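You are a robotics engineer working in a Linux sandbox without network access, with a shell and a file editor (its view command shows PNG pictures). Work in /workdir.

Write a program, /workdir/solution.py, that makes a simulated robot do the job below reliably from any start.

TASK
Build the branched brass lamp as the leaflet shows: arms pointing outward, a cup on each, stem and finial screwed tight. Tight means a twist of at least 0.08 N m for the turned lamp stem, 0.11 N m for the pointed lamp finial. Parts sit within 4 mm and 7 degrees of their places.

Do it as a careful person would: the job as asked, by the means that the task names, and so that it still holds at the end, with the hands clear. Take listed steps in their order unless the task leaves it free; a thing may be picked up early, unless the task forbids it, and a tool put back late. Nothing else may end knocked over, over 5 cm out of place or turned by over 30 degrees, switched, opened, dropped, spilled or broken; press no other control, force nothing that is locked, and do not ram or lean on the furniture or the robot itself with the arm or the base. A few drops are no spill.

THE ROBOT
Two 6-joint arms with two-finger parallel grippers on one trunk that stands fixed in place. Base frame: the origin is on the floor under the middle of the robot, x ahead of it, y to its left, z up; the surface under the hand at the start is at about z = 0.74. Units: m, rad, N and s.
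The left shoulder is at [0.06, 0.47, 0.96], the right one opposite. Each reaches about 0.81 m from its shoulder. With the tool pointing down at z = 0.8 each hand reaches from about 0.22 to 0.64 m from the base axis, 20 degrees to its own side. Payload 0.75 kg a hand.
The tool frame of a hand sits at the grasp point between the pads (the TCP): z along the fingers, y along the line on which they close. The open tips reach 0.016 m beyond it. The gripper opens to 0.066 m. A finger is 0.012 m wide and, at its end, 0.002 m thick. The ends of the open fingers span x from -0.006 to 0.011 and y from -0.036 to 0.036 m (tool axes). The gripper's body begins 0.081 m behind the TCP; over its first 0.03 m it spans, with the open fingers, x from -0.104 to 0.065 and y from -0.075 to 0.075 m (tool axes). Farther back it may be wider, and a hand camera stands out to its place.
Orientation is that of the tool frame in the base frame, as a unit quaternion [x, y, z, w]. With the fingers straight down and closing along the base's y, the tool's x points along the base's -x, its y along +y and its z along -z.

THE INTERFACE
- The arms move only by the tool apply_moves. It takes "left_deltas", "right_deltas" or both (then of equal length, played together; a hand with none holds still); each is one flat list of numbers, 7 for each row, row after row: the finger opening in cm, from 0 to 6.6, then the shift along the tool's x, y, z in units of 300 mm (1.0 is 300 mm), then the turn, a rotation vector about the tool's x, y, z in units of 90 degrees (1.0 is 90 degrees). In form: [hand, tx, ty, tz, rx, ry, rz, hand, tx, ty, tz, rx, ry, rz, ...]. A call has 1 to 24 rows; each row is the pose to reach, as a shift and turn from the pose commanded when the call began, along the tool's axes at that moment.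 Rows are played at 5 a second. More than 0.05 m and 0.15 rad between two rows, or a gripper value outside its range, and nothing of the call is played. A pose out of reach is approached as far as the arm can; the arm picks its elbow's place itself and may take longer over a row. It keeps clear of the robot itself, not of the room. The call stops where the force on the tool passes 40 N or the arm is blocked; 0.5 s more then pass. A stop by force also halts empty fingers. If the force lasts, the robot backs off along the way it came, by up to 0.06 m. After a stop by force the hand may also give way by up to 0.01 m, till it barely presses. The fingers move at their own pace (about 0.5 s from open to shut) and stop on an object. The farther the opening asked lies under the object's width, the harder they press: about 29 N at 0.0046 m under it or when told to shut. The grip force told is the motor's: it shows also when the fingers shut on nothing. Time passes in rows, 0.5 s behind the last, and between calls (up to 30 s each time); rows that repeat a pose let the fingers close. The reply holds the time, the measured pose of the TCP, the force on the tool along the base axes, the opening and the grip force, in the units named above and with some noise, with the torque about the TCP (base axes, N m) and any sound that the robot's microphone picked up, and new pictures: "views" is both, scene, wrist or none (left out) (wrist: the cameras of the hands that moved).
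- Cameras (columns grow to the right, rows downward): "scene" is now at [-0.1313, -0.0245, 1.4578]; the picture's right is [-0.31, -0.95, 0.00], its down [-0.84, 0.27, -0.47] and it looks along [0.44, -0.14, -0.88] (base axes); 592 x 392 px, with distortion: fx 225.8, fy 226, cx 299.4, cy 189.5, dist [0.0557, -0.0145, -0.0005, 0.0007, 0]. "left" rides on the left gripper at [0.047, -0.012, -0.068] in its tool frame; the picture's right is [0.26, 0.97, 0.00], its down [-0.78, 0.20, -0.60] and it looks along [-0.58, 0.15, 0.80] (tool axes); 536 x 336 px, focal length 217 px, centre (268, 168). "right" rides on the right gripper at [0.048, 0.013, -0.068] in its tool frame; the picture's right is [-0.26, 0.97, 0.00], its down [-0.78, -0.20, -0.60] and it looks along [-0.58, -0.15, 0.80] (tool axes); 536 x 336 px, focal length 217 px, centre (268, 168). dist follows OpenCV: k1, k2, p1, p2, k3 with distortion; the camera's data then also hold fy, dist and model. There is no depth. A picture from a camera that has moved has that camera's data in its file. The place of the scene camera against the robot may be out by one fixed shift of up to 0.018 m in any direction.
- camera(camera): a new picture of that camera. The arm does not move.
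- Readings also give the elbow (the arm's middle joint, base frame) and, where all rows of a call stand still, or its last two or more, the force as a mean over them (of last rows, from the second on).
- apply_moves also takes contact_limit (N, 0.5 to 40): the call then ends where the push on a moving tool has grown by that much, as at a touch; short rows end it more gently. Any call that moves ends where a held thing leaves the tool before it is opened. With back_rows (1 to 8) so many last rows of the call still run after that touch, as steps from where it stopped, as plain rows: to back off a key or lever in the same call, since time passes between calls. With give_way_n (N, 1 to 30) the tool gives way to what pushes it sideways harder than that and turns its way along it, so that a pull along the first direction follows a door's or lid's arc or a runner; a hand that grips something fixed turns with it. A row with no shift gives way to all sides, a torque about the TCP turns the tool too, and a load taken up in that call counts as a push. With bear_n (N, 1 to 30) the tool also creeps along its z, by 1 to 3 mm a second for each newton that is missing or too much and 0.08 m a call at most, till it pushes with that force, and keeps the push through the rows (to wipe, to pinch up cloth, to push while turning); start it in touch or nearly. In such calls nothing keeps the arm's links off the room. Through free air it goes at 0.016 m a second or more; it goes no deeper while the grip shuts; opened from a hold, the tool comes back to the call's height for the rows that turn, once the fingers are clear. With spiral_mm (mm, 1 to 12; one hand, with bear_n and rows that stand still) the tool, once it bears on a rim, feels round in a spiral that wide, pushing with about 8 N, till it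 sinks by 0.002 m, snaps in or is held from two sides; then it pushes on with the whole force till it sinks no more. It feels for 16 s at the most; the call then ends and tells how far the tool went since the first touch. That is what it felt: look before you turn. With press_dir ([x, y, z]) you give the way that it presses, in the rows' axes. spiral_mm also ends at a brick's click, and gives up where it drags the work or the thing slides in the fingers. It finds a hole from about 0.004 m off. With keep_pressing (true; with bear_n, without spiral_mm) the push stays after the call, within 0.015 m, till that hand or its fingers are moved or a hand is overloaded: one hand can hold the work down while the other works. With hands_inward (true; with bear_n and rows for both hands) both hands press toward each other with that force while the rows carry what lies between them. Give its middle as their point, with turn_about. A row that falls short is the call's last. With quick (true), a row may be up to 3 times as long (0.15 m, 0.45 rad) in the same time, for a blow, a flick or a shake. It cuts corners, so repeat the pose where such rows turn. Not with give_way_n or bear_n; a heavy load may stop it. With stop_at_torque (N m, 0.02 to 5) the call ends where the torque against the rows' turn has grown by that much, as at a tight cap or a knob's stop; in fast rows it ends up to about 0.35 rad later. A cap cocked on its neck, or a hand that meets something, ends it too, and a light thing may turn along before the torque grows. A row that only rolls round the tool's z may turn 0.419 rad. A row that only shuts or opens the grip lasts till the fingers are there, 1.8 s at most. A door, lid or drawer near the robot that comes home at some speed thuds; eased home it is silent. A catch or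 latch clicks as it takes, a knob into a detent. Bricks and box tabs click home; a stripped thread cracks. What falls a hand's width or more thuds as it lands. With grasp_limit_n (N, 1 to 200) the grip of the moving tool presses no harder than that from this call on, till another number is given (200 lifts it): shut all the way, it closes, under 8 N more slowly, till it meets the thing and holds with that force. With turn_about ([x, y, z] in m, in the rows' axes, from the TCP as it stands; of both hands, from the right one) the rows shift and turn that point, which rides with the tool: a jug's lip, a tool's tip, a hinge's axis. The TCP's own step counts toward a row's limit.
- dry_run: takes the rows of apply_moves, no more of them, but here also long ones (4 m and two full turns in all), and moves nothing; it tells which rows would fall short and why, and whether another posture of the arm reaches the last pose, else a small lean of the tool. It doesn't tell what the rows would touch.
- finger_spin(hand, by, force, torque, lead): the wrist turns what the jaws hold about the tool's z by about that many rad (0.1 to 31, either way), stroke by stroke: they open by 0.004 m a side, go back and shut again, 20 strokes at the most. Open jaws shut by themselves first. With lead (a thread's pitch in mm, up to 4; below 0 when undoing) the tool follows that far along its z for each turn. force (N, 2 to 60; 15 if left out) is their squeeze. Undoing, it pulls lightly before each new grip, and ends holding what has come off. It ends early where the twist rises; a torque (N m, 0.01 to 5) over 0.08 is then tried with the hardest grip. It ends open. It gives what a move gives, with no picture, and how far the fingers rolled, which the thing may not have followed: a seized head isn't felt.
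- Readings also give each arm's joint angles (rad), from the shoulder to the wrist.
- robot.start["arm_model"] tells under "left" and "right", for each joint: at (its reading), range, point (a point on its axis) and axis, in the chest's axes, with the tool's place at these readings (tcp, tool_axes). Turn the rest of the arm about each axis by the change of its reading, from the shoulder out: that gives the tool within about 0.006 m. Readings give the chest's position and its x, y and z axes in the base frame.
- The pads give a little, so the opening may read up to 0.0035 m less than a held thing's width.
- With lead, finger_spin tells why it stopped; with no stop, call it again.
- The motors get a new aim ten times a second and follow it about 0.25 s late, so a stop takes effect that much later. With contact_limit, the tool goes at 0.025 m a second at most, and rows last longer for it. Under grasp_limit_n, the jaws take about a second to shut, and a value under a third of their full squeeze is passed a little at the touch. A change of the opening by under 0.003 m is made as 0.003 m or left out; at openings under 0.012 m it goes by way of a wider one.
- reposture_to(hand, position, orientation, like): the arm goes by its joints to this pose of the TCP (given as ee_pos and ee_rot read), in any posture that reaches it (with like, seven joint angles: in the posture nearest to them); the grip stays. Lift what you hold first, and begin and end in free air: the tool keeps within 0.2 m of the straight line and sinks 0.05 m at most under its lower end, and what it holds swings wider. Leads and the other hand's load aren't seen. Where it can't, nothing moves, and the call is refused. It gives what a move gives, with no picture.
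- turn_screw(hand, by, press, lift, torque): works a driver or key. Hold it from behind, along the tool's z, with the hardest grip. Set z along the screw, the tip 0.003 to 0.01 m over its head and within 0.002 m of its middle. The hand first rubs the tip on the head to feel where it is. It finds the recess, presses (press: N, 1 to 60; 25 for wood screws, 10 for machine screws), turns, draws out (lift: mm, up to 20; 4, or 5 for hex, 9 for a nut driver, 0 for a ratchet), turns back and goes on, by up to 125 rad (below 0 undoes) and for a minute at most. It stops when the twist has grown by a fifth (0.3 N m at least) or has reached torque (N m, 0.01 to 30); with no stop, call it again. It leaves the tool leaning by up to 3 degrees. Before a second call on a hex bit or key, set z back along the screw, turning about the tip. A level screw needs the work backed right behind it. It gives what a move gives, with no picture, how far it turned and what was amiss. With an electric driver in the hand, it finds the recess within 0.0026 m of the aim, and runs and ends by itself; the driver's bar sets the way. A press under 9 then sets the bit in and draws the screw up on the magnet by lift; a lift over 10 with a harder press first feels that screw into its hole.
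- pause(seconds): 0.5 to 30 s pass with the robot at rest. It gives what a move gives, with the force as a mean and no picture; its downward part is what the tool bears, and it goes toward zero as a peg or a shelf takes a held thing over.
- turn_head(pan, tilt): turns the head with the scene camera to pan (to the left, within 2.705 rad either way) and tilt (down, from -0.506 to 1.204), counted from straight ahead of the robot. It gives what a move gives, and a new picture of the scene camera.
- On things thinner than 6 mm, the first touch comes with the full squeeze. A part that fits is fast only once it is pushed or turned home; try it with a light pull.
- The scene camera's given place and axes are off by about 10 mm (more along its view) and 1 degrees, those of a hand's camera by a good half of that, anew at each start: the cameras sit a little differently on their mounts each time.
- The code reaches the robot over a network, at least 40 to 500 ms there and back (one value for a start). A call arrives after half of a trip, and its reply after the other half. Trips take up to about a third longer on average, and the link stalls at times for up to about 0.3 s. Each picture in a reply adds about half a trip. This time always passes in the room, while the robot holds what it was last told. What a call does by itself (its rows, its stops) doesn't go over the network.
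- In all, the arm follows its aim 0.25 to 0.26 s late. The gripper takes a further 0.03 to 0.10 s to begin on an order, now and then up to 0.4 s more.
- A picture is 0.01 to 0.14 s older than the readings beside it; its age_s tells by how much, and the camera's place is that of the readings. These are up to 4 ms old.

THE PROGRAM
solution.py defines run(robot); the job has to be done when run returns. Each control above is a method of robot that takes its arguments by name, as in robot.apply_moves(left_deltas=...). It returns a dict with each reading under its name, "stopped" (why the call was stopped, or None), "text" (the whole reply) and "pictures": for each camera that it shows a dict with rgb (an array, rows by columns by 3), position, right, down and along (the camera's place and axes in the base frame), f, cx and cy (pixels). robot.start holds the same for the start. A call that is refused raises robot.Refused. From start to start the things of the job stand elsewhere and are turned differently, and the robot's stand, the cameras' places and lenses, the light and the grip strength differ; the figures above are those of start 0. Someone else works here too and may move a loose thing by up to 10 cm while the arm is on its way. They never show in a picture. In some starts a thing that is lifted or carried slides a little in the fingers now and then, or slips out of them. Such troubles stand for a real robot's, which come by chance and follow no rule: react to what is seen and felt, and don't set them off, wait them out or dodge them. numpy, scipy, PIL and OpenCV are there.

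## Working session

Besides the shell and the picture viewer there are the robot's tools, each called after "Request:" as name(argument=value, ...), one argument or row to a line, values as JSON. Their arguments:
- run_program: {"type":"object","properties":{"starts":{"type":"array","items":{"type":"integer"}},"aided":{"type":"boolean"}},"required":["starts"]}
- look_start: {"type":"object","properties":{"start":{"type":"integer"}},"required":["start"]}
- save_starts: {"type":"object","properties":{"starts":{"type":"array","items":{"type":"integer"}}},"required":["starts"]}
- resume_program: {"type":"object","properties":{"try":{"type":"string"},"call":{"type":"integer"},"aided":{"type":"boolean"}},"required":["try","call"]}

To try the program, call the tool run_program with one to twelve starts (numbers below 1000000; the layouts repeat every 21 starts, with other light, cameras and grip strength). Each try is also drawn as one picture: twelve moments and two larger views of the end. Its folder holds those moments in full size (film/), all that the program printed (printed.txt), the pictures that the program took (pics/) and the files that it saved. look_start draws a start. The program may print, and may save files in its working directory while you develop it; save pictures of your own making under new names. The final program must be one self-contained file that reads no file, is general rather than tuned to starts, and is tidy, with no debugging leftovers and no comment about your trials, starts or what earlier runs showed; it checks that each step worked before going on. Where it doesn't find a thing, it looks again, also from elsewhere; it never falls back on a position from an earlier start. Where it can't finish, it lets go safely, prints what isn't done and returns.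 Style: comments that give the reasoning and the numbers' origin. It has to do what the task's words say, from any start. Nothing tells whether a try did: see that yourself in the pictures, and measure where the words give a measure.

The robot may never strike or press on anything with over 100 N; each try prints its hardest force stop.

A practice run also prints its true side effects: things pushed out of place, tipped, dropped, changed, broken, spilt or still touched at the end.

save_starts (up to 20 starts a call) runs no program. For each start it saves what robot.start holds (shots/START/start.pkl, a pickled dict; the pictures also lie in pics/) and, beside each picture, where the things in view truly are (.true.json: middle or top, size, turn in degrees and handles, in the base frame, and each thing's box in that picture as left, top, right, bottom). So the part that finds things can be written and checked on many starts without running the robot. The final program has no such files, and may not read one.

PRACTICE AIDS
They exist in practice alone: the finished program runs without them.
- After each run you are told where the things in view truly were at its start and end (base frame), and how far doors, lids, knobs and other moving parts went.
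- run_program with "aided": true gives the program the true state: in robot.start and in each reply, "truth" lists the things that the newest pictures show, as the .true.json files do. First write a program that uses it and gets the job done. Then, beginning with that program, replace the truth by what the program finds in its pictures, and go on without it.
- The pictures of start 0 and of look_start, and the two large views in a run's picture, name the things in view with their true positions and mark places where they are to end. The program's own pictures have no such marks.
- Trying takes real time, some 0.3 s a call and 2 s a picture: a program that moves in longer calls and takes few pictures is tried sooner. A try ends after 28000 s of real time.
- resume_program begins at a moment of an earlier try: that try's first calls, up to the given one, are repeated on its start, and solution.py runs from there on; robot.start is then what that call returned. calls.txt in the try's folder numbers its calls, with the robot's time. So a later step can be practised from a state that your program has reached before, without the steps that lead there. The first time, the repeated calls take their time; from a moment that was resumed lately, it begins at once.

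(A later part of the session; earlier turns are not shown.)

```bash
cd /workdir/dev; sed -n 1,420p p7_job.py
```

```text
# ----------------------------------------------------------------------------
# The job
# ----------------------------------------------------------------------------

# Upright hands reach 0.58 m from their shoulders, so only near the robot's middle can both work on the lamp.
# With a socket toward the left shoulder, no arm hangs over the robot's platform or needs a roll that the wrist lacks.
SITE = upright([0.282, 0.012, TABLE], 130 * DEG)
PLATFORM_EDGE, PLATFORM_TOP = 0.19, 0.83
PARK = {"left": hand_pose([0.32, 0.38, 1.02], -20 * DEG), "right": hand_pose([0.32, -0.38, 1.02], 20 * DEG)}
PAYLOAD = 7.0  # N, just under a hand's 0.75 kg
THREAD_PITCH = 1.25 * MM
LIFT = 28 * MM  # clears the longest peg of the trays


def yaw_of(T):
    return bearing(T[:3, 0])


def off(T, goal):
    """How far a thing on the table stands from its goal, and by how much it is turned."""
    return np.hypot(*(T - goal)[:2, 3]), abs(wrap(yaw_of(T) - yaw_of(goal)))


class Job:
    def __init__(self, robot):
        self.link = Link(robot)
        self.left, self.right = self.arms = Arm(self.link, "left"), Arm(self.link, "right")
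        standing_or_lying = (0, 0, 0), (0, 90, 0)
        self.foot = Part("foot", FOOT, FOOT_GRIPS)
        self.stem = Part("stem", STEM, STEM_GRIPS, self.foot, pose(UP * HUB_TOP), 11, 7.5, standing_or_lying, tight=0.08)
        self.dish = Part("dish", DISH, DISH_GRIPS, self.stem, pose(UP * SHOULDER_HEIGHT), 33, 29.5, [(0, 0, 0)])
        # The finial's thread begins 8 mm over its seat, so it can sink no farther than that.
        self.finial = Part("finial", FINIAL, FINIAL_GRIPS, self.stem, pose(UP * (SHOULDER_HEIGHT + DISH_HEIGHT)),
                           11, 9.8, standing_or_lying, tight=0.11)
        # The socket that a leaning hand reaches best is filled last, so that it is free for setting a fallen arm upright.
        self.branches = [Part(f"arm {k + 1}", ARM, ARM_GRIPS, self.foot, upright(SOCKET_RADIUS * heading(a) + UP * HUB_TOP, a),
                              19, 15.5, [(90, 0, 0), (-90, 0, 0)]) for k, a in enumerate(np.array([120, 0, 240]) * DEG)]
        self.cups = [Part(f"cup {k + 1}", CUP, CUP_GRIPS, branch, pose(PIN), 10, 6.5, [(0, 0, 0), (0, 70, 0), (0, 90, 0)])
                     for k, branch in enumerate(self.branches)]
        self.parts = [self.stem, *self.branches, *self.cups, self.dish, self.finial]  # in the leaflet's order
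        self.arm_tray, self.stem_tray = Part("arm tray", ARM_TRAY, tray_grips(98)), Part("stem tray", STEM_TRAY, tray_grips(-83))
        self.trays = {self.stem_tray: self.right, self.arm_tray: self.left}  # each lies on the side of this hand
        for part, tray, place, yaw in (  # where the kit's trays hold their parts (mm)
                *[(part, self.arm_tray, (4, y, 27), 0) for part, y in zip(self.branches, (55, 0, -55))],
                *[(part, self.arm_tray, (-60, y, 5), 0) for part, y in zip(self.cups, (62, 0, -62))],
                (self.stem, self.stem_tray, (58, 40, 5), 0), (self.finial, self.stem_tray, (58, -40, 5), 0),
                (self.dish, self.stem_tray, (-42, 0, 5), np.pi)):
            part.slot = tray, upright(np.array(place) * MM, yaw)
        self.scene = Scene(self.arms, [*self.trays, self.foot, *self.parts])
        self.leaflet, self.homes, self.done = 0.6, {}, []

    # -- getting about --------------------------------------------------------

    def held_by(self, arm):
        return next((thing for thing in self.scene.things if thing.parent is arm), None)

    def cloud(self, *but):
        """Besides the things there are the robot's platform and the leaflet, which leans back by about 25 degrees."""
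        y, s = np.reshape(np.meshgrid(np.arange(-0.7, 0.5, 0.015), np.arange(0, 0.2, 0.015)), (2, -1))
        return np.concatenate([np.c_[PLATFORM_EDGE - s, y, PLATFORM_TOP + 0 * s], np.c_[PLATFORM_EDGE + 0 * s, y, PLATFORM_TOP - s],
                               np.c_[self.leaflet + 0.55 * s, y, TABLE + 1.4 * s],
                               *[carry(thing.pose, thing.shape.cloud) for thing in self.scene.known() if thing not in but]])

    def room(self, arm):
        held = self.held_by(arm)
        return Room(self.cloud(held), arm.width, held)

    def travel(self, arm, goal):
        arm.move(*best_route(arm, goal, self.room(arm)))

    def rise(self, arm, height):
        arm.move(drawn_in(arm, raised(arm.pose, height)), step=12 * MM)

    def park(self, arm):
        if np.linalg.norm(arm.pose[:3, 3] - PARK[arm.side][:3, 3]) > 0.03:
            self.travel(arm, PARK[arm.side])

    def take_turn(self, arm):
        """One hand works at a time: near the other one, the robot leaves out moves."""
        self.park(self.left if arm is self.right else self.right)

    def nearest_arm(self, place):
        return min(self.arms, key=lambda arm: np.linalg.norm(SHOULDER[arm.side] - place))

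    # -- looking --------------------------------------------------------------

    def lamp(self):
        """The parts that stand fast enough to serve as landmarks."""
        return [self.foot] + [part for part in self.done if part.shape in (STEM, ARM)]

    def look(self, arm, *things):
        """Takes a picture, and gives those of the things that it shows where they were expected."""
        picture = self.scene.picture(arm)
        return [thing for thing in things if self.scene.check(arm, picture, thing)]

    def sees(self, arm, thing):
        """Whether a new picture shows the thing, at most a little moved. What it rests on is looked at first."""
        picture = self.scene.picture(arm)
        for other in self.lamp() if thing.rides_on(self.foot) else filter(None, [thing.parent]):
            if other is not thing:
                self.scene.check(arm, picture, other)
        for doubt, least in ((0, 0.7), (3, 0)):
            self.scene.loosen(thing, spread(doubt, doubt / 2, doubt, doubt) if thing in self.parts else standing(doubt, doubt))
            if self.scene.check(arm, picture, thing, least * (thing.shape.tint == "brass")):
                return True
        return False

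    def view(self, arm, target, distance, yaw):
        """Looks along yaw, with the target in the middle of the picture's half that the fingers leave free."""
        room = self.room(arm)
        for distance in distance + np.arange(0, 0.16, 0.03):
            for lean in np.array([10, 20, 30, 40]) * DEG:
                T = hand_pose([0, 0, 0], yaw + SENSE[arm.side] * 15 * DEG, lean)  # the cameras squint outward by 15 degrees
                T[:3, 3] = target - carry(T @ arm.mount, distance * unit(np.array([0, -0.33, 1])))
                if arm.reaches(T):
                    break
            if room.at(drawn_in(arm, T)) > 22 * MM:
                break
        self.travel(arm, drawn_in(arm, T))

    def hunt(self, arm, picture, thing, near):
        """Seeks the foot or a tray within 0.22 m. Trays lie within 48 degrees of straight; the foot is the same every 120."""
        xs, ys = (c + np.arange(-0.22, 0.221, 10 * MM) for c in near[:2])
        yaws = np.arange(-48, 49, 8) * DEG
        if thing is self.foot:
            yaws = yaw_of(thing.pose if thing.known else SITE) + np.arange(-60, 60, 15) * DEG
        poses = np.tile([upright(UP * TABLE, yaw) for yaw in yaws], (len(xs) * len(ys), 1, 1, 1))
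        poses[:, :, :2, 3] = np.reshape(np.meshgrid(xs, ys), (2, -1)).T[:, None]
        return self.scene.hunt(arm, picture, thing, poses.reshape(-1, 4, 4))

    def find(self, arm, thing, near=None):
        """Looks for the foot or a tray from one side after another."""
        near = thing.place if near is None else near
        outward = bearing(near - SHOULDER[arm.side])
        for yaw, more in ((outward / 3, 0), (outward, 0.03), (0, 0.1), (outward + 0.7, 0), (outward - 0.7, 0), (outward, 0.12)):
            self.view(arm, np.r_[near[:2], TABLE], 0.24 + thing.shape.radius + more, yaw)
            picture = self.scene.picture(arm)
            if thing.known and self.scene.check(arm, picture, thing) or self.hunt(arm, picture, thing, near):
                return
        raise Trouble(f"the {thing.name} can't be found")

    def lose(self, part):
        """Notes that the part isn't where it was thought to be; nor then is what it carried."""
        for each in [each for each in reversed(self.parts) if each is part or each.rides_on(part)]:
            each.last = each.pose
            each.parent = each.local = None
            if each in self.done:
                self.done.remove(each)

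    def search(self, part):
        """Looks for a lost part round where it was last known, then all over the table, nearest places first."""
        near = np.r_[part.last[:2, 3], TABLE]
        places = [np.array([x, y, TABLE]) for x in (0.3, 0.52) for y in np.arange(-0.5, 0.4, 0.21)]
        for middle in [near, *sorted(places, key=lambda place: np.linalg.norm(place - near))]:
            arm = self.nearest_arm(middle)
            self.take_turn(arm)
            views = [self.take_stock(arm, middle, 0.25, aside) for aside in (-0.8, 0, 0.8)]
            # It may as well have stayed put, or have fallen onto its seat or back into its place in the tray.
            guesses = [part.last, part.goal, raised(part.goal, 0.7 * part.caught), part.slot[0].pose @ part.slot[1]]
            guesses = [*guesses, *strewn_poses(views, part.shape, middle, 6)]
            fits = [[view.fit(part.shape, T) for view in views] for T in guesses]
            merits = [sum(fit.match * fit.count for fit in three) / (sum(fit.count for fit in three) + 30) for three in fits]
            for k in np.argsort(merits)[::-1][:2]:
                view, fit = max(zip(views, fits[k]), key=lambda pair: pair[1].match * pair[1].count)
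                if merits[k] > 0.4 and self.confirm(arm, part, inverse(view.back) @ fit.T):
                    return
        raise Trouble(f"the {part.name} can't be found")

    def take_stock(self, arm, middle, distance, aside):
        """A view of the middle, turned `aside` from the hand's own side, with the known things near there checked."""
        self.view(arm, middle, distance, bearing(middle - SHOULDER[arm.side]) + aside)
        picture = self.scene.picture(arm)
        for thing in self.scene.known():
            apart = np.linalg.norm((thing.place - middle)[:2])
            if apart < 0.2 and not self.scene.check(arm, picture, thing) and thing not in self.parts and apart < 0.12:
                self.hunt(arm, picture, thing, thing.place)
        return View(picture, arm.pose @ arm.mount, self.scene.around(arm))

    def confirm(self, arm, part, T):
        """Whether closer pictures from two sides show the part at T."""
        middle = carry(T, part.shape.middle)
        if any(other.shape is part.shape and np.linalg.norm(carry(other.pose, other.shape.middle) - middle) < 8 * MM
               for other in self.scene.known()):
            return False
        under = next((tray for tray in self.trays if (abs(carry(inverse(tray.pose), middle)) < tray.shape.high)[:2].all()), None)
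        self.scene.put(part, part.base if np.linalg.norm((T - part.goal)[:2, 3]) < 8 * MM else under, T, spread(3, 3, 5, 5))
        seen = 0
        for aside in (0.6, -0.6, 0):
            self.view(arm, middle, 0.17, bearing(middle - SHOULDER[arm.side]) + aside)
            seen += self.sees(arm, part)
            if seen == 2:
                return True
        part.parent = part.local = None
        return False

    def survey(self, tray):
        """The fingers show how the camera sits, and the foot, seen from three sides, shows the arm's errors.
        The hand's tray lies about 0.22 m beside the foot."""
        arm = self.trays[tray]
        self.take_turn(arm)
        self.park(arm)
        self.scene.picture(arm, calibrate=True)
        self.find(arm, self.foot, None if self.foot.known else np.array([0.48, -0.1, TABLE]))
        outward = bearing(self.foot.place - SHOULDER[arm.side])
        for yaw, distance in ((outward - SENSE[arm.side] * 0.7, 0.27), (outward, 0.23)):
            self.view(arm, self.foot.place + 30 * MM * UP, distance, yaw)
            if not self.look(arm, self.foot):
                self.find(arm, self.foot)
        self.find(arm, tray, self.foot.place + [0.02, -SENSE[arm.side] * 0.22, 0])
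        packed = [part for part in self.parts if part.slot[0] is tray]
        for part in packed:
            self.scene.put(part, tray, tray.pose @ part.slot[1], spread(2, 0.5, 1, 2))
        self.view(arm, tray.place, 0.27, SENSE[arm.side] * 30 * DEG)
        if len(self.look(arm, tray, *packed)) < 2:
            raise Trouble(f"the {tray.name} doesn't look the same from nearer")
        self.homes[tray] = tray.pose
        self.leaflet = 20 * MM + max(carry(home, each.shape.cloud)[:, 0].max() for each, home in self.homes.items())
        return True

    # -- planning -------------------------------------------------------------

    def takings(self, part, T, ways):
        """Those of the ways (cost, arm, grip) by which the part can be taken at T: (cost, arm, grip, the hand on the part)."""
        cloud, found = self.cloud(part), []
        if part in self.parts:
            cloud = np.r_[cloud, carry(T, part.shape.cloud)]
        for cost, arm, grip in ways:
            best = best_pose(arm, grip.hand, part.turns(T), Room(cloud, grip.opening), LIFT + 15 * MM)
            if best:
                found.append((cost + best[0] + 3 * (grip.opening < OPEN), arm, grip, inverse(T) @ best[1] @ grip.hand))
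        return found

    def ways(self, part):
        return [(0, arm, grip) for arm in self.arms if self.held_by(arm) in (None, part) for grip in part.grips]

    def endings(self, part, takings, goal, rise):
        """Those of the takings that can bring the part to the goal: (cost, arm, grip, hand, the part's pose there)."""
        cloud, found = self.cloud(*[thing for thing in self.scene.things if thing is part or thing.rides_on(part)]), []
        for cost, arm, grip, hand in takings:
            best = best_pose(arm, hand, part.turns(goal), Room(cloud, grip.opening), rise)
            if best:
                found.append((cost + best[0], arm, grip, hand, best[1]))
        return found

    def free_seats(self, part):
        """The part's own seat first. An arm can also be set upright in another's socket, and taken from there."""
        return [part.seat] + [other.seat for other in self.branches if part in self.branches and other is not part and not any(
            each.known and np.linalg.norm(each.place - (self.foot.pose @ other.seat)[:3, 3]) < 15 * MM for each in self.branches)]

    def plan(self, part, takings):
        """The best of the takings, as an ending with the seat that it leads to. Where none reaches a seat, the part is laid
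        on the table (seat None), so that another grip, or the other hand, can take it on from there."""
        def to_seat(takings, seat):
            return self.endings(part, [each for each in takings if each[2].seats], part.base.pose @ seat, part.entry + 12 * MM)

        for seat in self.free_seats(part) if part.misses < 2 else ():
            best = cheapest(to_seat(takings, seat))
            if best:
                return *best, seat
        # Best is a pose from which the next grip leads to a seat; next best one from which it can stand the part up.
        ways, best = [(*way, way[2].hand) for way in self.ways(part)], None
        onward = [ending[:3] for seat in self.free_seats(part) for ending in to_seat(ways, seat)]
        for T in self.resting_poses(part, part.rests[0])[::2] if part.round else ():
            onward += [(200, *ending[1:3]) for ending in self.endings(part, [way for way in ways if not way[2].seats], T, 25 * MM)]
        onward = list(dict.fromkeys(onward))
        for rest in part.rests:
            for first in sorted(filter(None, (cheapest(self.endings(part, takings, T, 25 * MM))
                                              for T in self.resting_poses(part, rest))), key=lambda first: first[0]):
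                if not best or first[0] + min((way[0] for way in onward), default=0) < best[0]:
                    then = cheapest(self.takings(part, first[4], onward)) or [500]
                    best = cheapest([best, (first[0] + then[0], *first[1:])])
            if best and best[0] < 200 and part.round:
                break
        return best and (*best, None)

    def resting_poses(self, part, rest):
        """The part's poses on free spots of the table, turned by `rest` and then by any yaw."""
        cloud = self.cloud(part)[:, :2]
        spots = [(x, y) for x in (0.29, 0.4) for y in both_ways(0, 0.15, 0.23, 0.32)
                 if np.linalg.norm(cloud - (x, y), axis=1).min() > part.shape.radius + 8 * MM]
        T = pose(np.r_[-rest[:2] @ part.shape.middle, -(part.shape.cloud @ rest[2]).min()], rest)
        return [upright([*spot, TABLE], yaw * DEG) @ T for spot in spots for yaw in (range(0, 360, 30) if rest[2, 2] < 0.9 else [0])]

    # -- taking hold ----------------------------------------------------------

    def grasp(self, arm, thing, grip, hand):
        """Closes the fingers on a thing, looking at it from ever closer."""
        self.take_turn(arm)
        self.travel(arm, drawn_in(arm, raised(thing.pose @ hand, 55 * MM)))
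        self.scene.loosen(thing, spread(1.5, 0.5, 0.5, 2) if thing in self.parts else standing(1.5, 2))
        self.expect(arm, thing)
        arm.opening = grip.opening
        self.close_on(arm, thing, grip, lambda: thing.pose @ hand)

    def expect(self, arm, thing):
        """Makes sure that the thing is still there; if not, the hand backs off and it is looked for."""
        if self.sees(arm, thing):
            return
        self.rise(arm, 50 * MM)
        arm.grip(OPEN)
        if thing in self.parts:
            under = thing.parent
            while under in self.parts:
                under = under.parent
            if under:
                self.find(arm, under)
            self.lose(thing)
        else:
            self.find(arm, thing)
        raise Trouble(f"the {thing.name} wasn't where it was expected")

    def close_on(self, arm, thing, grip, aim):
        for _ in range(3):
            arm.settle(aim())
            self.expect(arm, thing)
            miss = abs(untwist(inverse(aim()) @ arm.pose))
            if miss[1] < 1 * MM and miss[:3].max() < 2 * MM and miss[3:].max() < 1.5 * DEG:
                break
        thing.grip = grip
        arm.grip(0)
        # The pads give, so the opening reads up to 3.5 mm less than the width.
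        if not max(1.5 * MM, grip.width - 5 * MM) < arm.width < grip.width + 2.5 * MM:
            raise Trouble(f"the fingers closed to {arm.width / MM:.1f} mm on the {thing.name}")

    def let_go(self, arm, opening):
        arm.grip(opening)
        self.rise(arm, 45 * MM)
        if opening < OPEN:
            arm.grip(OPEN)

    # -- moving the foot and the trays ----------------------------------------

    def slide(self, thing, goal):
        """Takes the foot or a tray along the table, and looks where it has got to. Tells whether a hand could."""
        best = cheapest(self.endings(thing, self.takings(thing, thing.pose, self.ways(thing)), goal, 12 * MM))
        if not best:
            return False
        _, arm, grip, hand, _ = best
        self.grasp(arm, thing, grip, hand)
        hand, route = inverse(thing.pose) @ arm.pose, [goal]
        try:
            if thing is self.foot:
                # It weighs about 10 N. The hand bears what it may, so that it slides lightly: out from between
                # the trays first, then along in front of them.
                arm.load = PAYLOAD
                route.insert(0, upright([goal[0, 3] - 8 * MM, thing.place[1], TABLE], yaw_of(thing.pose)))
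                arm.move(arm.pose, arm.pose)
            arm.move(*[T @ hand for T in route], step=8 * MM)
            arm.move(goal @ hand)  # friction makes the soft arm lag; a second move makes up for most of that
            if arm.load:
                arm.load = 0
                arm.move(goal @ hand)
        finally:
            arm.load, now = 0, arm.pose @ inverse(hand)
            self.scene.put(thing, None, upright([*now[:2, 3], TABLE], yaw_of(now)), standing(6, 7))
        self.let_go(arm, grip.opening)
        self.find(arm, thing)
        return True

    def place_foot(self):
        """Brings the foot to the site. Once the stem is on it, tightening may have turned it by 15 degrees or so."""
        built = self.stem.parent is self.foot
        if not built and off(self.foot.pose, SITE)[1] > FOOT.period / 2:
            turned_by = wrap(yaw_of(self.foot.pose) - yaw_of(SITE), FOOT.period)
            self.scene.put(self.foot, None, upright(self.foot.place, yaw_of(SITE) + turned_by), standing(3, 3))
        distance, turned_by = off(self.foot.pose, SITE)
        if distance < (20 if built else 9) * MM and turned_by < (40 if built else 15) * DEG:
            return True
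        if built:
            self.foot.grips = LAMP_GRIPS if self.stem in self.done else []
        if not self.slide(self.foot, SITE) and not built:
            raise Trouble("no hand can take the foot")
        return built and off(self.foot.pose, SITE)[0] == distance

    def in_reach(self, tray_pose, margin):
        """Whether the left hand could lift the arms out with the tray at this pose, and `margin` farther off."""
        away = pose(unit((tray_pose[:3, 3] - SHOULDER["left"]) * [1, 1, 0]) * margin)
        return all(self.left.reaches(raised(away @ tray_pose @ part.slot[1] @ part.grips[0].hand, LIFT + 17 * MM))
                   for part in self.branches)

    def fetch_tray(self):
        """An arm goes best into its socket from an upright hand. Where that doesn't reach, the tray is drawn nearer."""
        if self.in_reach(self.arm_tray.pose, 0):
            return True
        x, y = self.arm_tray.place[:2]
        goals = (upright([max(min(x, 0.47), x - 0.25 * by), y + by, TABLE], 3 * DEG) for by in np.arange(0.02, 0.35, 0.01))
        goal = next((T for T in goals if self.in_reach(T, 12 * MM)), None)
        if goal is None or not self.slide(self.arm_tray, goal):
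            raise Trouble("the arms can't be brought within reach")

    def draw_nearer(self, tray):
        """Brings a tray 60 mm toward a place beside the lamp that its hand reaches well."""
        way = np.array([0.41, -SENSE[self.trays[tray].side] * 0.3, TABLE]) - tray.place
        return np.linalg.norm(way) > 30 * MM and self.slide(tray, pose(unit(way) * 60 * MM) @ tray.pose)

    def return_tray(self, tray):
        """Puts a tray back; it stops 12 mm to the outside and beyond, to keep clear of the lamp's foot."""
        home = self.homes[tray]
        distance, turned_by = off(tray.pose, home)
        if distance < 32 * MM and turned_by < 18 * DEG:
            return True
        if not self.slide(tray, pose([np.clip(0.505 - home[0, 3], 0, 0.012), -SENSE[self.trays[tray].side] * 0.012, 0]) @ home):
            raise Trouble(f"no hand can put the {tray.name} back")

    # -- putting parts together -----------------------------------------------

    def pick(self, part):
        """Takes the part up, unless its tray has to come nearer first."""
        plan = self.plan(part, self.takings(part, part.pose, self.ways(part)))
        if not plan:
            if part.parent in self.trays and self.draw_nearer(part.parent):
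                return
            self.lose(part)
            raise Trouble(f"no hand can take the {part.name} as it lies")
        arm, grip, hand = plan[1:4]
        self.grasp(arm, part, grip, hand)
        # The pads centre the part between them, and square one that has flat sides.
        local = inverse(arm.pose) @ part.pose
```

```bash
cd /workdir/dev; sed -n '421,$p' p7_job.py
```

```text
        if grip.flat:
            local = pose(axes=turn(np.cross(local[:3, 1], [0, np.sign(local[1, 1]), 0]))) @ local
        local[1, 3] -= carry(local, grip.anchor)[1]
        self.scene.put(part, arm, arm.pose @ local, spread(0, 0, 0, 0))
        self.loosen_held(part, 1.5, 3, 0.25, 0.4 if grip.flat else 2.5)
        arm.move(raised(arm.pose, LIFT), step=5 * MM)
        self.look_at_held(part)

    def loosen_held(self, part, slide, swing, aside, skew):
        """A held part slides along the pads and swings about the line on which they close (mm, degrees);
        it can hardly move aside or askew."""
        doubt = np.diag(np.r_[np.array([slide, aside, slide]) * MM, np.array([skew, swing, skew]) * DEG] ** 2)
        lever = adjoint(pose(carry(part.parent.pose, [0, 0, 10 * MM]) - part.place, part.parent.pose[:3, :3]))
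        self.scene.loosen(part, lever @ doubt @ lever.T)

    def look_at_held(self, part, *others):
        """A held part may slide at any time, so its pose in the hand is found afresh in each picture.
        Gives those of the others that the picture shows too."""
        arm = part.parent
        picture = self.scene.picture(arm)
        if arm.width < 2 * MM:
            raise Trouble(f"the {part.name} has slipped out of the fingers")
        skew = 0.05 if part.grip.flat else 0.3
        for doubt, least in (((0.5, 1.5, 0.03, skew), 0.7), ((4, 9, 0.3, 5 * skew), 0.7), ((8, 20, 0.5, 10 * skew), 0)):
            self.loosen_held(part, *doubt)
            if self.scene.check(arm, picture, part, least):
                return [thing for thing in others if self.scene.check(arm, picture, thing)]
        part.misses += 1
        raise Trouble(f"the {part.name} isn't seen in the hand")

    def deliver(self, part):
        """Brings the held part where its grip allows, lets go and looks where it has come to rest."""
        arm = part.parent
        self.take_turn(arm)
        plan = self.plan(part, [(0, arm, part.grip, inverse(part.local))])
        if not plan:
            raise Trouble(f"there is no place for the {part.name} as it is held")
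        end, seat = plan[4:]
        if seat is None:
            self.travel(arm, drawn_in(arm, raised(end @ inverse(part.local), 25 * MM)))
            arm.settle(raised(end @ inverse(part.local), 1 * MM), within=3 * MM, tries=2)
            self.scene.put(part, None, part.pose, spread(3, 2, 4, 4))
        else:
            part.target = seat
            self.insert(part, inverse(part.goal) @ end)
            # Let go, a part that has no thread drops the rest of the way.
            self.scene.put(part, part.base, part.pose if part.tight else raised(part.pose, -part.astray[2]), spread(1.5, 3, 2, 3))
        part.target, part.misses = part.seat, 0
        self.let_go(arm, part.grip.opening)
        self.expect(arm, part)

    def insert(self, part, spin):
        """Lines the held part up over its seat, turned by `spin`, and lowers it."""
        def over(height):
            return raised(part.goal @ spin, height) @ inverse(part.local)

        # The held part hides its seat, so the lamp is first looked at from beside, if it can be on the camera's side.
        arm, high = part.parent, over(part.entry + 30 * MM)
        aside, room = high[:3, 1] * SENSE[arm.side] * (part.shape.radius + 20 * MM), self.room(arm)
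        stands = [drawn_in(arm, pose(shift) @ high) for shift in (aside, -aside, UP * 20 * MM)]
        self.travel(arm, next((T for T in stands if room.at(T) > 8 * MM), stands[-1]))
        if self.foot not in self.look_at_held(part, *self.lamp()):
            self.find(arm, self.foot)
            if off(self.foot.pose, SITE)[0] > 20 * MM:
                raise Trouble("the lamp has been moved")
        self.travel(arm, drawn_in(arm, over(part.entry + 15 * MM)))
        self.look_at_held(part, *self.lamp())
        for k in range(7):
            # Should the pictures be a little wrong, later tries aim at points round the middle.
            aim = 0.8 * MM * heading((k + part.misses) * 135 * DEG) * (k > 1)
            for _ in range(3):
                arm.settle(pose(aim) @ over(part.entry + 3 * MM), rise=9 * MM, within=0.7 * MM, tries=3)
                self.look_at_held(part, *self.lamp())
                if np.hypot(*(part.astray - aim)[:2]) < 0.9 * MM and part.askew < 1.8 * DEG:
                    break
            if self.lower(part, part.caught, 1.7 * MM, aim):
                self.lower(part, 2.5 * MM, 4 * MM, 0)
                return
            arm.move(raised(arm.pose, 8 * MM), step=3 * MM)
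        part.misses += 1
        raise Trouble(f"the {part.name} doesn't go onto its seat")

    def lower(self, part, height, step, aim):
        """Lowers the held part to a height over its seat, and tells whether it got there. Friction alone reads up to 4 N
        and holds the hand back by up to 4 mm; more of either, or a part that swings in the fingers, means that it is blocked."""
        arm, meant, askew = part.parent, part.astray[2], part.askew
        free = np.clip(arm.push, 0, 4)
        while part.astray[2] > height:
            arm.creep(np.r_[0.7 * (aim - part.astray)[:2], -step])
            self.look_at_held(part, *self.lamp())
            meant = min(meant - step, part.astray[2])
            if arm.push > free + 6 or part.astray[2] > meant + 6 * MM or part.askew > askew + 3 * DEG:
                break
        return part.astray[2] <= height

    def screw(self, part):
        """Turns the part in strokes of nearly a whole turn, each from a fresh, centred grip."""
        def wound_back():
            T = hand_pose(carry(part.pose, grip.hand[:3, 3]), 0)
            return T @ pose(axes=turn_z(-2.8 - SENSE[arm.side] * arm.joints_for(T)[5]))

        grip = part.grips[0]
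        arm = self.right if self.right.reaches(raised(part.pose @ grip.hand, 15 * MM), bend=0.3) else self.left
        self.take_turn(arm)
        self.travel(arm, drawn_in(arm, raised(wound_back(), 30 * MM)))
        for _ in range(12):
            self.close_on(arm, part, grip, wound_back)
            start = arm.reading[5]
            tight = arm.roll(5.3, 0.225, THREAD_PITCH, stop_at_torque=0.15) and self.tighten(arm, part)
            turned_by = abs(arm.reading[5] - start)
            arm.grip(OPEN)
            arm.roll(-turned_by, 0.4)
            self.scene.loosen(part, spread(0.3, 1, 0.5, 0))
            self.scene.loosen(self.foot, standing(1, 5 if tight else 1))
            self.expect(arm, part)
            if tight:
                self.rise(arm, 45 * MM)
                if not part.seated():
                    raise Trouble(f"the {part.name} is stiff {part.astray[2] / MM:.1f} mm over its seat")
                return
        raise Trouble(f"the {part.name} doesn't get tight")

    def twist_felt(self, arm):
        return self.link.call("pause", seconds=0.5)[arm.side + "_wrist_torque"][2]

    def tighten(self, arm, part):
        """Turns on in small steps. The twist rises slowly to a hard stop, where the foot turns along at about
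        0.3 N m, which keeps the thread from being overdone. The wrist's own friction is about 0.05 N m."""
        beyond = 0
        while SENSE[arm.side] * arm.reading[5] < 2.92:
            arm.roll(0.045, 0.03)
            felt = self.twist_felt(arm) - 0.05
            beyond += felt > part.tight + 0.07
            if beyond >= 6 or felt > part.tight + 0.18:
                return True
        return False

    def mount(self, part):
        """Does what comes next for this part, as things now stand. Tells whether it is fitted."""
        if part.base in self.parts and part.base not in self.done:
            self.mount(part.base)
        elif not part.known:
            self.search(part)
        elif part.seated(part.entry + 2 * MM if part.tight else 3 * MM):
            if part.tight:
                self.screw(part)
            self.done.append(part)
        elif self.place_foot():
            if part.parent not in self.arms:
                self.pick(part)
            if part.parent in self.arms:
                self.deliver(part)
        return part in self.done

    def review(self):
        """Looks the lamp over from both sides. A part that no picture shows in its seat counts as not fitted."""
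        unsure = list(self.done)
        for arm in (self.right, self.left):
            for aside in (0.7, -0.7) if unsure else ():
                self.take_turn(arm)
                self.view(arm, self.foot.place + 0.11 * UP, 0.2, bearing(self.foot.place - SHOULDER[arm.side]) + aside)
                for part in unsure:
                    self.scene.loosen(part, spread(1, 1.5, 1.5, 1.5))
                seen = self.look(arm, self.foot, *self.done)
                unsure = [part for part in unsure if not (part in seen and part.seated())]
        for part in unsure:
            if part.known:
                self.lose(part)
        return True

    # -- the whole job --------------------------------------------------------

    def recover(self):
        """After trouble: a hand that has lost its part, or gripped amiss, lets go; then it backs off upward."""
        self.scene.unsettle()
        for arm in self.arms:
            part = self.held_by(arm)
            if part:
                part.target = part.seat
                if arm.width > 2 * MM:
                    self.rise(arm, 20 * MM)
                    continue
                self.lose(part)
            if arm.opening < OPEN or self.room(arm).at(arm.pose) < 15 * MM:
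                self.let_go(arm, min(OPEN, arm.width + 12 * MM))

    def persist(self, step, *arguments, rounds=16):
        """Repeats a step until it tells that its aim is reached."""
        trouble = None
        for _ in range(rounds):
            try:
                if trouble:
                    self.recover()
                trouble = None
                if step(*arguments):
                    return
            except Trouble as new:
                trouble = new
                print("Trouble:", trouble)
        raise trouble or Trouble("the work doesn't get on")

    def build(self):
        for tray in self.trays:
            self.persist(self.survey, tray, rounds=4)
        self.persist(self.fetch_tray, rounds=8)
        self.persist(self.place_foot, rounds=8)
        for _ in range(3):
            for part in self.parts:
                if part not in self.done:
                    self.persist(self.mount, part)
            for tray in self.trays:
                self.persist(self.return_tray, tray, rounds=8)
            self.persist(self.review, rounds=3)
            if len(self.done) == len(self.parts):
                return
        raise Trouble("the lamp doesn't look finished")

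    def withdraw(self):
        """Lays down what a hand still holds, and parks both hands."""
        for arm in self.arms:
            part = self.held_by(arm)
            if part:
                part.misses = 2
                self.deliver(part)
            self.park(arm)
        return True

    def run(self):
        try:
            self.build()
        except Trouble as trouble:
            print(f"Given up, because {trouble}.")
        try:
            self.persist(self.withdraw, rounds=4)
        except Trouble as trouble:
            print(f"The hands aren't clear, because {trouble}.")
        missing = [part.name for part in self.parts if part not in self.done]
        print("Not fitted: " + ", ".join(missing) if missing else "The lamp is built.")


def run(robot):
    Job(robot).run()
```

Request:
run_program(
  starts=[3,4],
  aided=true,
)

```text
start 3: the program ran to its end; ended at 1211 s after 578 calls; force stops 1, the hardest at 40 N; side effects: none; picture: runs/031_start3/film.png
truly, at the start (base frame, m): brass lamp foot middle [0.536, -0.046, 0.783], turned -106.0 degrees; curved lamp arm middle [0.573, 0.255, 0.773], turned 6.0 degrees; small lamp cup middle [0.473, 0.252, 0.76], turned -84.0 degrees; curved lamp arm middle [0.578, 0.201, 0.773], turned 6.0 degrees; small lamp cup middle [0.479, 0.191, 0.76], turned -84.0 degrees; curved lamp arm middle [0.584, 0.146, 0.773], turned 6.0 degrees; small lamp cup middle [0.486, 0.129, 0.76], turned -84.0 degrees; five-spout lamp dish middle [0.504, -0.24, 0.756], turned -92.0 degrees; turned lamp stem middle [0.606, -0.204, 0.795], turned -92.0 degrees; pointed lamp finial middle [0.603, -0.284, 0.772], turned -92.0 degrees; lamp stem tray middle [0.546, -0.241, 0.748],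 turned -92.0 degrees; lamp arm tray middle [0.539, 0.197, 0.753], turned -84.0 degrees; branched lamp leaflet middle [0.805, -0.04, 0.873], turned -97.0 degrees
truly, at the end (base frame, m): brass lamp foot middle [0.28, 0.015, 0.783], turned -86.0 degrees; curved lamp arm middle [0.255, -0.038, 0.821], turned -116.0 degrees; small lamp cup middle [0.242, -0.064, 0.849], turned -123.0 degrees; curved lamp arm middle [0.248, 0.063, 0.821], turned 124.0 degrees; small lamp cup middle [0.231, 0.088, 0.849], turned -84.0 degrees; curved lamp arm middle [0.339, 0.02, 0.821], turned 4.0 degrees; small lamp cup middle [0.283, 0.322, 0.755], turned -76.0 degrees; five-spout lamp dish middle [0.504, -0.24, 0.756], turned -92.0 degrees; turned lamp stem middle [0.28, 0.015, 0.866], turned -53.0 degrees; pointed lamp finial middle [0.602, -0.284, 0.772], turned -92.0 degrees; lamp arm tray middle [0.524, 0.247, 0.753], turned -87.0 degrees; lamp stem tray middle [0.546, -0.242, 0.748], turned -92.0 degrees
#47 Trouble: the right arm was stopped: stopped in row 4 (right hand): the force on the tool passed its limit at 40 N (the readings ar
#283 Trouble: the cup 1 isn't seen in the hand
#318 Trouble: the cup 2 wasn't where it was expected
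#338 Trouble: the cup 2 wasn't where it was expected
#361 Trouble: the cup 2 isn't seen in the hand
#366 Trouble: the cup 2 isn't seen in the hand
#393 Trouble: the cup 2 isn't seen in the hand
#400 Trouble: the cup 2 isn't seen in the hand
#452 Trouble: the cup 3 isn't seen in the hand
#455 Trouble: the cup 3 isn't seen in the hand
#479 Trouble: the cup 3 isn't seen in the hand
#484 Trouble: the cup 3 isn't seen in the hand
#502 Trouble: the cup 3 isn't seen in the hand
#510 Trouble: the cup 3 isn't seen in the hand
#526 Trouble: the cup 3 isn't seen in the hand
#529 Trouble: the cup 3 isn't seen in the hand
#546 Trouble: the cup 3 isn't seen in the hand
#551 Trouble: the cup 3 isn't seen in the hand
#572 Trouble: the cup 3 isn't seen in the hand
#572 Given up, because the cup 3 isn't seen in the hand.
#578 Not fitted: cup 3, dish, finial

start 4: the program ran to its end; ended at 926 s after 388 calls; force stops 0; side effects: none; picture: runs/031_start4/film.png
truly, at the start (base frame, m): brass lamp foot middle [0.468, -0.182, 0.783], turned -77.0 degrees; curved lamp arm middle [0.518, 0.123, 0.773], turned 4.0 degrees; small lamp cup middle [0.419, 0.122, 0.76], turned -86.0 degrees; curved lamp arm middle [0.523, 0.068, 0.773], turned 4.0 degrees; small lamp cup middle [0.423, 0.061, 0.76], turned -86.0 degrees; curved lamp arm middle [0.527, 0.014, 0.773], turned 4.0 degrees; small lamp cup middle [0.428, 0.0, 0.76], turned -86.0 degrees; five-spout lamp dish middle [0.447, -0.407, 0.756], turned -91.0 degrees; turned lamp stem middle [0.548, -0.369, 0.795], turned -91.0 degrees; pointed lamp finial middle [0.546, -0.449, 0.772], turned -91.0 degrees; lamp arm tray middle [0.483, 0.066, 0.753], turned -86.0 degrees; lamp stem tray middle [0.489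, -0.408, 0.748], turned -91.0 degrees; branched lamp leaflet middle [0.73, -0.158, 0.873], turned -86.0 degrees
truly, at the end (base frame, m): brass lamp foot middle [0.285, 0.016, 0.783], turned -81.0 degrees; curved lamp arm middle [0.264, -0.038, 0.821], turned -111.0 degrees; small lamp cup middle [0.286, 0.156, 0.755], turned -104.0 degrees; curved lamp arm middle [0.249, 0.062, 0.821], turned 129.0 degrees; small lamp cup middle [0.406, 0.161, 0.76], turned -87.0 degrees; curved lamp arm middle [0.343, 0.025, 0.821], turned 9.0 degrees; small lamp cup middle [0.409, 0.099, 0.76], turned -87.0 degrees; five-spout lamp dish middle [0.445, -0.407, 0.756], turned -91.0 degrees; turned lamp stem middle [0.285, 0.016, 0.866], turned -32.0 degrees; pointed lamp finial middle [0.544, -0.449, 0.772], turned -91.0 degrees; lamp stem tray middle [0.487, -0.408, 0.748], turned -91.0 degrees; lamp arm tray middle [0.466, 0.164, 0.753], turned -87.0 degrees; rosewood cloth box middle [0.517, 0.665, 0.768], turned -90.0 degrees
#271 Trouble: the cup 1 isn't seen in the hand
#275 Trouble: the cup 1 isn't seen in the hand
#295 Trouble: the cup 1 isn't seen in the hand
#298 Trouble: the cup 1 isn't seen in the hand
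#313 Trouble: the cup 1 wasn't where it was expected
#330 Trouble: the cup 1 wasn't where it was expected
#350 Trouble: the cup 1 isn't seen in the hand
#353 Trouble: the cup 1 isn't seen in the hand
#368 Trouble: the cup 1 wasn't where it was expected
#387 Trouble: the cup 1 wasn't where it was expected
#387 Given up, because the cup 1 wasn't where it was expected.
#388 Not fitted: cup 1, cup 2, cup 3, dish, finial
```

```bash
cd /workdir; cat dev/sum.sh; cat dev/dbg.py; grep -n "Trouble" runs/031_start4/dbg.txt | head -3
```

```text
# sum.sh file from-pattern [to-pattern]: compact view
awk -v pat="$2" -v to="${3:-@@@}" 'on&&$0~to{exit} $0~pat{on=1} on' $1 | grep -v "NO m0.00" | sed 's/  */ /g; s/\[ /[/g; s/ \]/]/g' | awk '/^#[0-9]+ pic/{f=$0; sub(/.*F\[/,"",f); sub(/\].*/,"",f); gsub(/\.[0-9]/,"",f); printf "\n%s %s F%s", $1,$2,f; first=1; next} /^ (check|hunt)/{ if(first||$0~/ NO /){sub(/^ check/,""); sub(/ n[0-9]+ d\[[^]]*\]/,""); if($0~/SEAT/) sub(/ err\[[^]]*\]/,""); printf " |%s",$0}; first=0; next} {printf "\n%s",$0}' | cut -c1-130


import pickle, time, traceback
np.set_printoptions(precision=1,suppress=True,linewidth=170)
_out=print; _F=open('dbg.txt','w')
def print(*a,**k):
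    _out(*a,**k,file=_F,flush=True)
    if str(a[0]).startswith(('Trouble','Given','The ','Not fitted')): _out(f'#{len(LOG)}',' '.join(map(str,a))[:130])
LOG=[]; T0=time.process_time(); STATE={}
_call=Link.call
def _logcall(s,name,**k):
    o=_call(s,name,**k); LOG.append((name,k,o)); STATE['truth']=o.get('truth') or STATE.get('truth')
    ex=[l for l in o['text'].split('\n') if l and not l.startswith(('left','right','time','chest','head','picture','Pic'))]
    if o.get('stopped') or any('sound' in l or 'heard' in l or 'allow' in l or 'short' in l for l in ex): print(f'  #{len(LOG)} {name}',(o.get('stopped') or '')[:70],' | '.join(ex)[:200])
    return o
Link.call=_logcall
_Fit=Fit.__init__
def _fit(s,*a,**k): _Fit(s,*a,**k); STATE['fit']=s; STATE.setdefault('all',[]).append(s)
_best=best_fit
def best_fit(*a): STATE['fit']=_best(*a); return STATE['fit']
Fit.__init__=_fit
KEY={'foot':'foot','stem':'turned','dish':'dish','finial':'finial','arm':'curved','cup':'cup','arm tray':'arm tray','stem tray':'stem tray'}
def truth_of(t):
    c=carry(t.pose,t.shape.middle); L=[x for x in STATE.get('truth') or [] if KEY[t.name.rstrip(' 123')] in x['name']]
    if not L: return ''
    x=min(L,key=lambda x:np.linalg.norm(c-x['centre'])); return f" err{(c-x['centre'])*1e3} tilt {x['tilt']}"+(f" yaw{wrap(bearing(t.pose[:3,0])/DEG-x['yaw']-90,120):.0f}" if t.shape is FOOT else '')
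_pic=Scene.picture
def _picture(s,arm,calibrate=False):
    N=arm.mount; STATE['pics']=STATE.get('pics',[]); p=_pic(s,arm,calibrate)
    STATE['pics'].append(dict(call=len(LOG),side=arm.side,width=arm.width,mount=arm.mount,items=[]))
    print(f"#{len(LOG)} pic{len(STATE['pics'])-1} {arm.side[0]} t{arm.link.reply['time']:.0f} at{arm.pose[:3,3]*1e3} w{arm.width*1e3:.1f} F{arm.link.reply[arm.side+'_ft_force']}",f"mount{untwist(inverse(N)@arm.mount)[:3]*1e3} {STATE['fit'].match:.2f}" if calibrate else '')
    return p
Scene.picture=_picture
def _after(s,arm,t,ok,T,tag):
    f=STATE['fit']; d=untwist(inverse(T)@f.T)*np.repeat([1e3,1/DEG],3) if T is not None else ''
    STATE['pics'][-1]['items'].append((t.name,f.T if tag=='check' or t.local is None else inverse(arm.pose@arm.mount)@t.pose,ok))
    rel=''
    if ok and getattr(t,'base',None) and t.base.known and np.linalg.norm(t.place-t.goal[:3,3])<0.06:
        e=inverse(t.goal)@t.pose; rel=f" SEAT{t.goal[:3,:3].T@t.astray*1e3}{turn_of(e[:3,:3])/DEG if t.shape is ARM else e[:2,2]/DEG}"
    print(f"     {tag} {t.name} {'ok' if ok else 'NO'} m{f.match:.2f} n{f.count} d{d}{truth_of(t) if ok else ''}{rel}")
_check,_hunt=Scene.check,Scene.hunt
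def check(s,arm,p,t,*a):
    T=s.expected(arm,t)[0]; ok=_check(s,arm,p,t,*a); _after(s,arm,t,ok,T,'check'); return ok
def hunt(s,arm,p,t,*a):
    STATE['all']=[]; ok=_hunt(s,arm,p,t,*a); STATE['fit']=max(STATE['all']+[STATE['fit']][:not STATE['all']],key=lambda f:f.match*f.count/(f.count+20)); _after(s,arm,t,ok,None,'hunt'); return ok
Scene.check,Scene.hunt=check,hunt
def traced(cls,name,show=False):
    f=getattr(cls,name)
    def g(s,*a,**k):
        if not show: print(f"== #{len(LOG)} {name}",*[x.name for x in a if isinstance(x,Thing)],f'cpu{time.process_time()-T0:.0f}')
        r=f(s,*a,**k)
        if show: print(f'   {name} ->',r)
        return r
    setattr(cls,name,g)
for n in ('survey','slide','pick','insert','screw','find','search','confirm','deliver','recover','review','lower'):
    if hasattr(Job,n): traced(Job,n)
traced(Job,'twist_felt',True)
_plan=Job.plan
def plan(s,part,takings):
    t=time.process_time(); r=_plan(s,part,takings)
    if r:
        c,arm,g,hand,end,seat=r; ln=lambda H:round(np.arccos(min(1,-H[2,2]))/DEG)
        print(f"   plan {len(takings)} -> {arm.side} cost{c:.0f} grip{part.grips.index(g)} open{g.opening*1e3:.0f} lean {ln(part.pose@hand)}/{ln(end@hand)} to {'table' if seat is None else 'seat' if seat is part.seat else 'spare'} {end[:3,3]*1e3} tilt{np.arccos(np.clip(end[2,2],-1,1))/DEG:.0f} cpu{time.process_time()-t:.1f}")
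    else: print('   plan none of',len(takings))
    return r
Job.plan=plan
def run(robot):
    job=Job(robot); STATE['job']=job
    try: globals().get('main',lambda j:j.run() if hasattr(j,'run') else j.build())(job)
    except Exception: print(traceback.format_exc(limit=-3)[-700:]); _out(traceback.format_exc(limit=-1)[-200:])
    finally:
        print('offsets',job.left.offset/DEG,job.right.offset/DEG,'calls',len(LOG),'pics',len(STATE.get('pics',[])),f'cpu{time.process_time()-T0:.0f}')
        pickle.dump(dict(start=robot.start,log=LOG,pics=STATE.get('pics')),open('dbg.pkl','wb'))
401:Trouble: the cup 1 isn't seen in the hand
410:Trouble: the cup 1 isn't seen in the hand
438:Trouble: the cup 1 isn't seen in the hand
```

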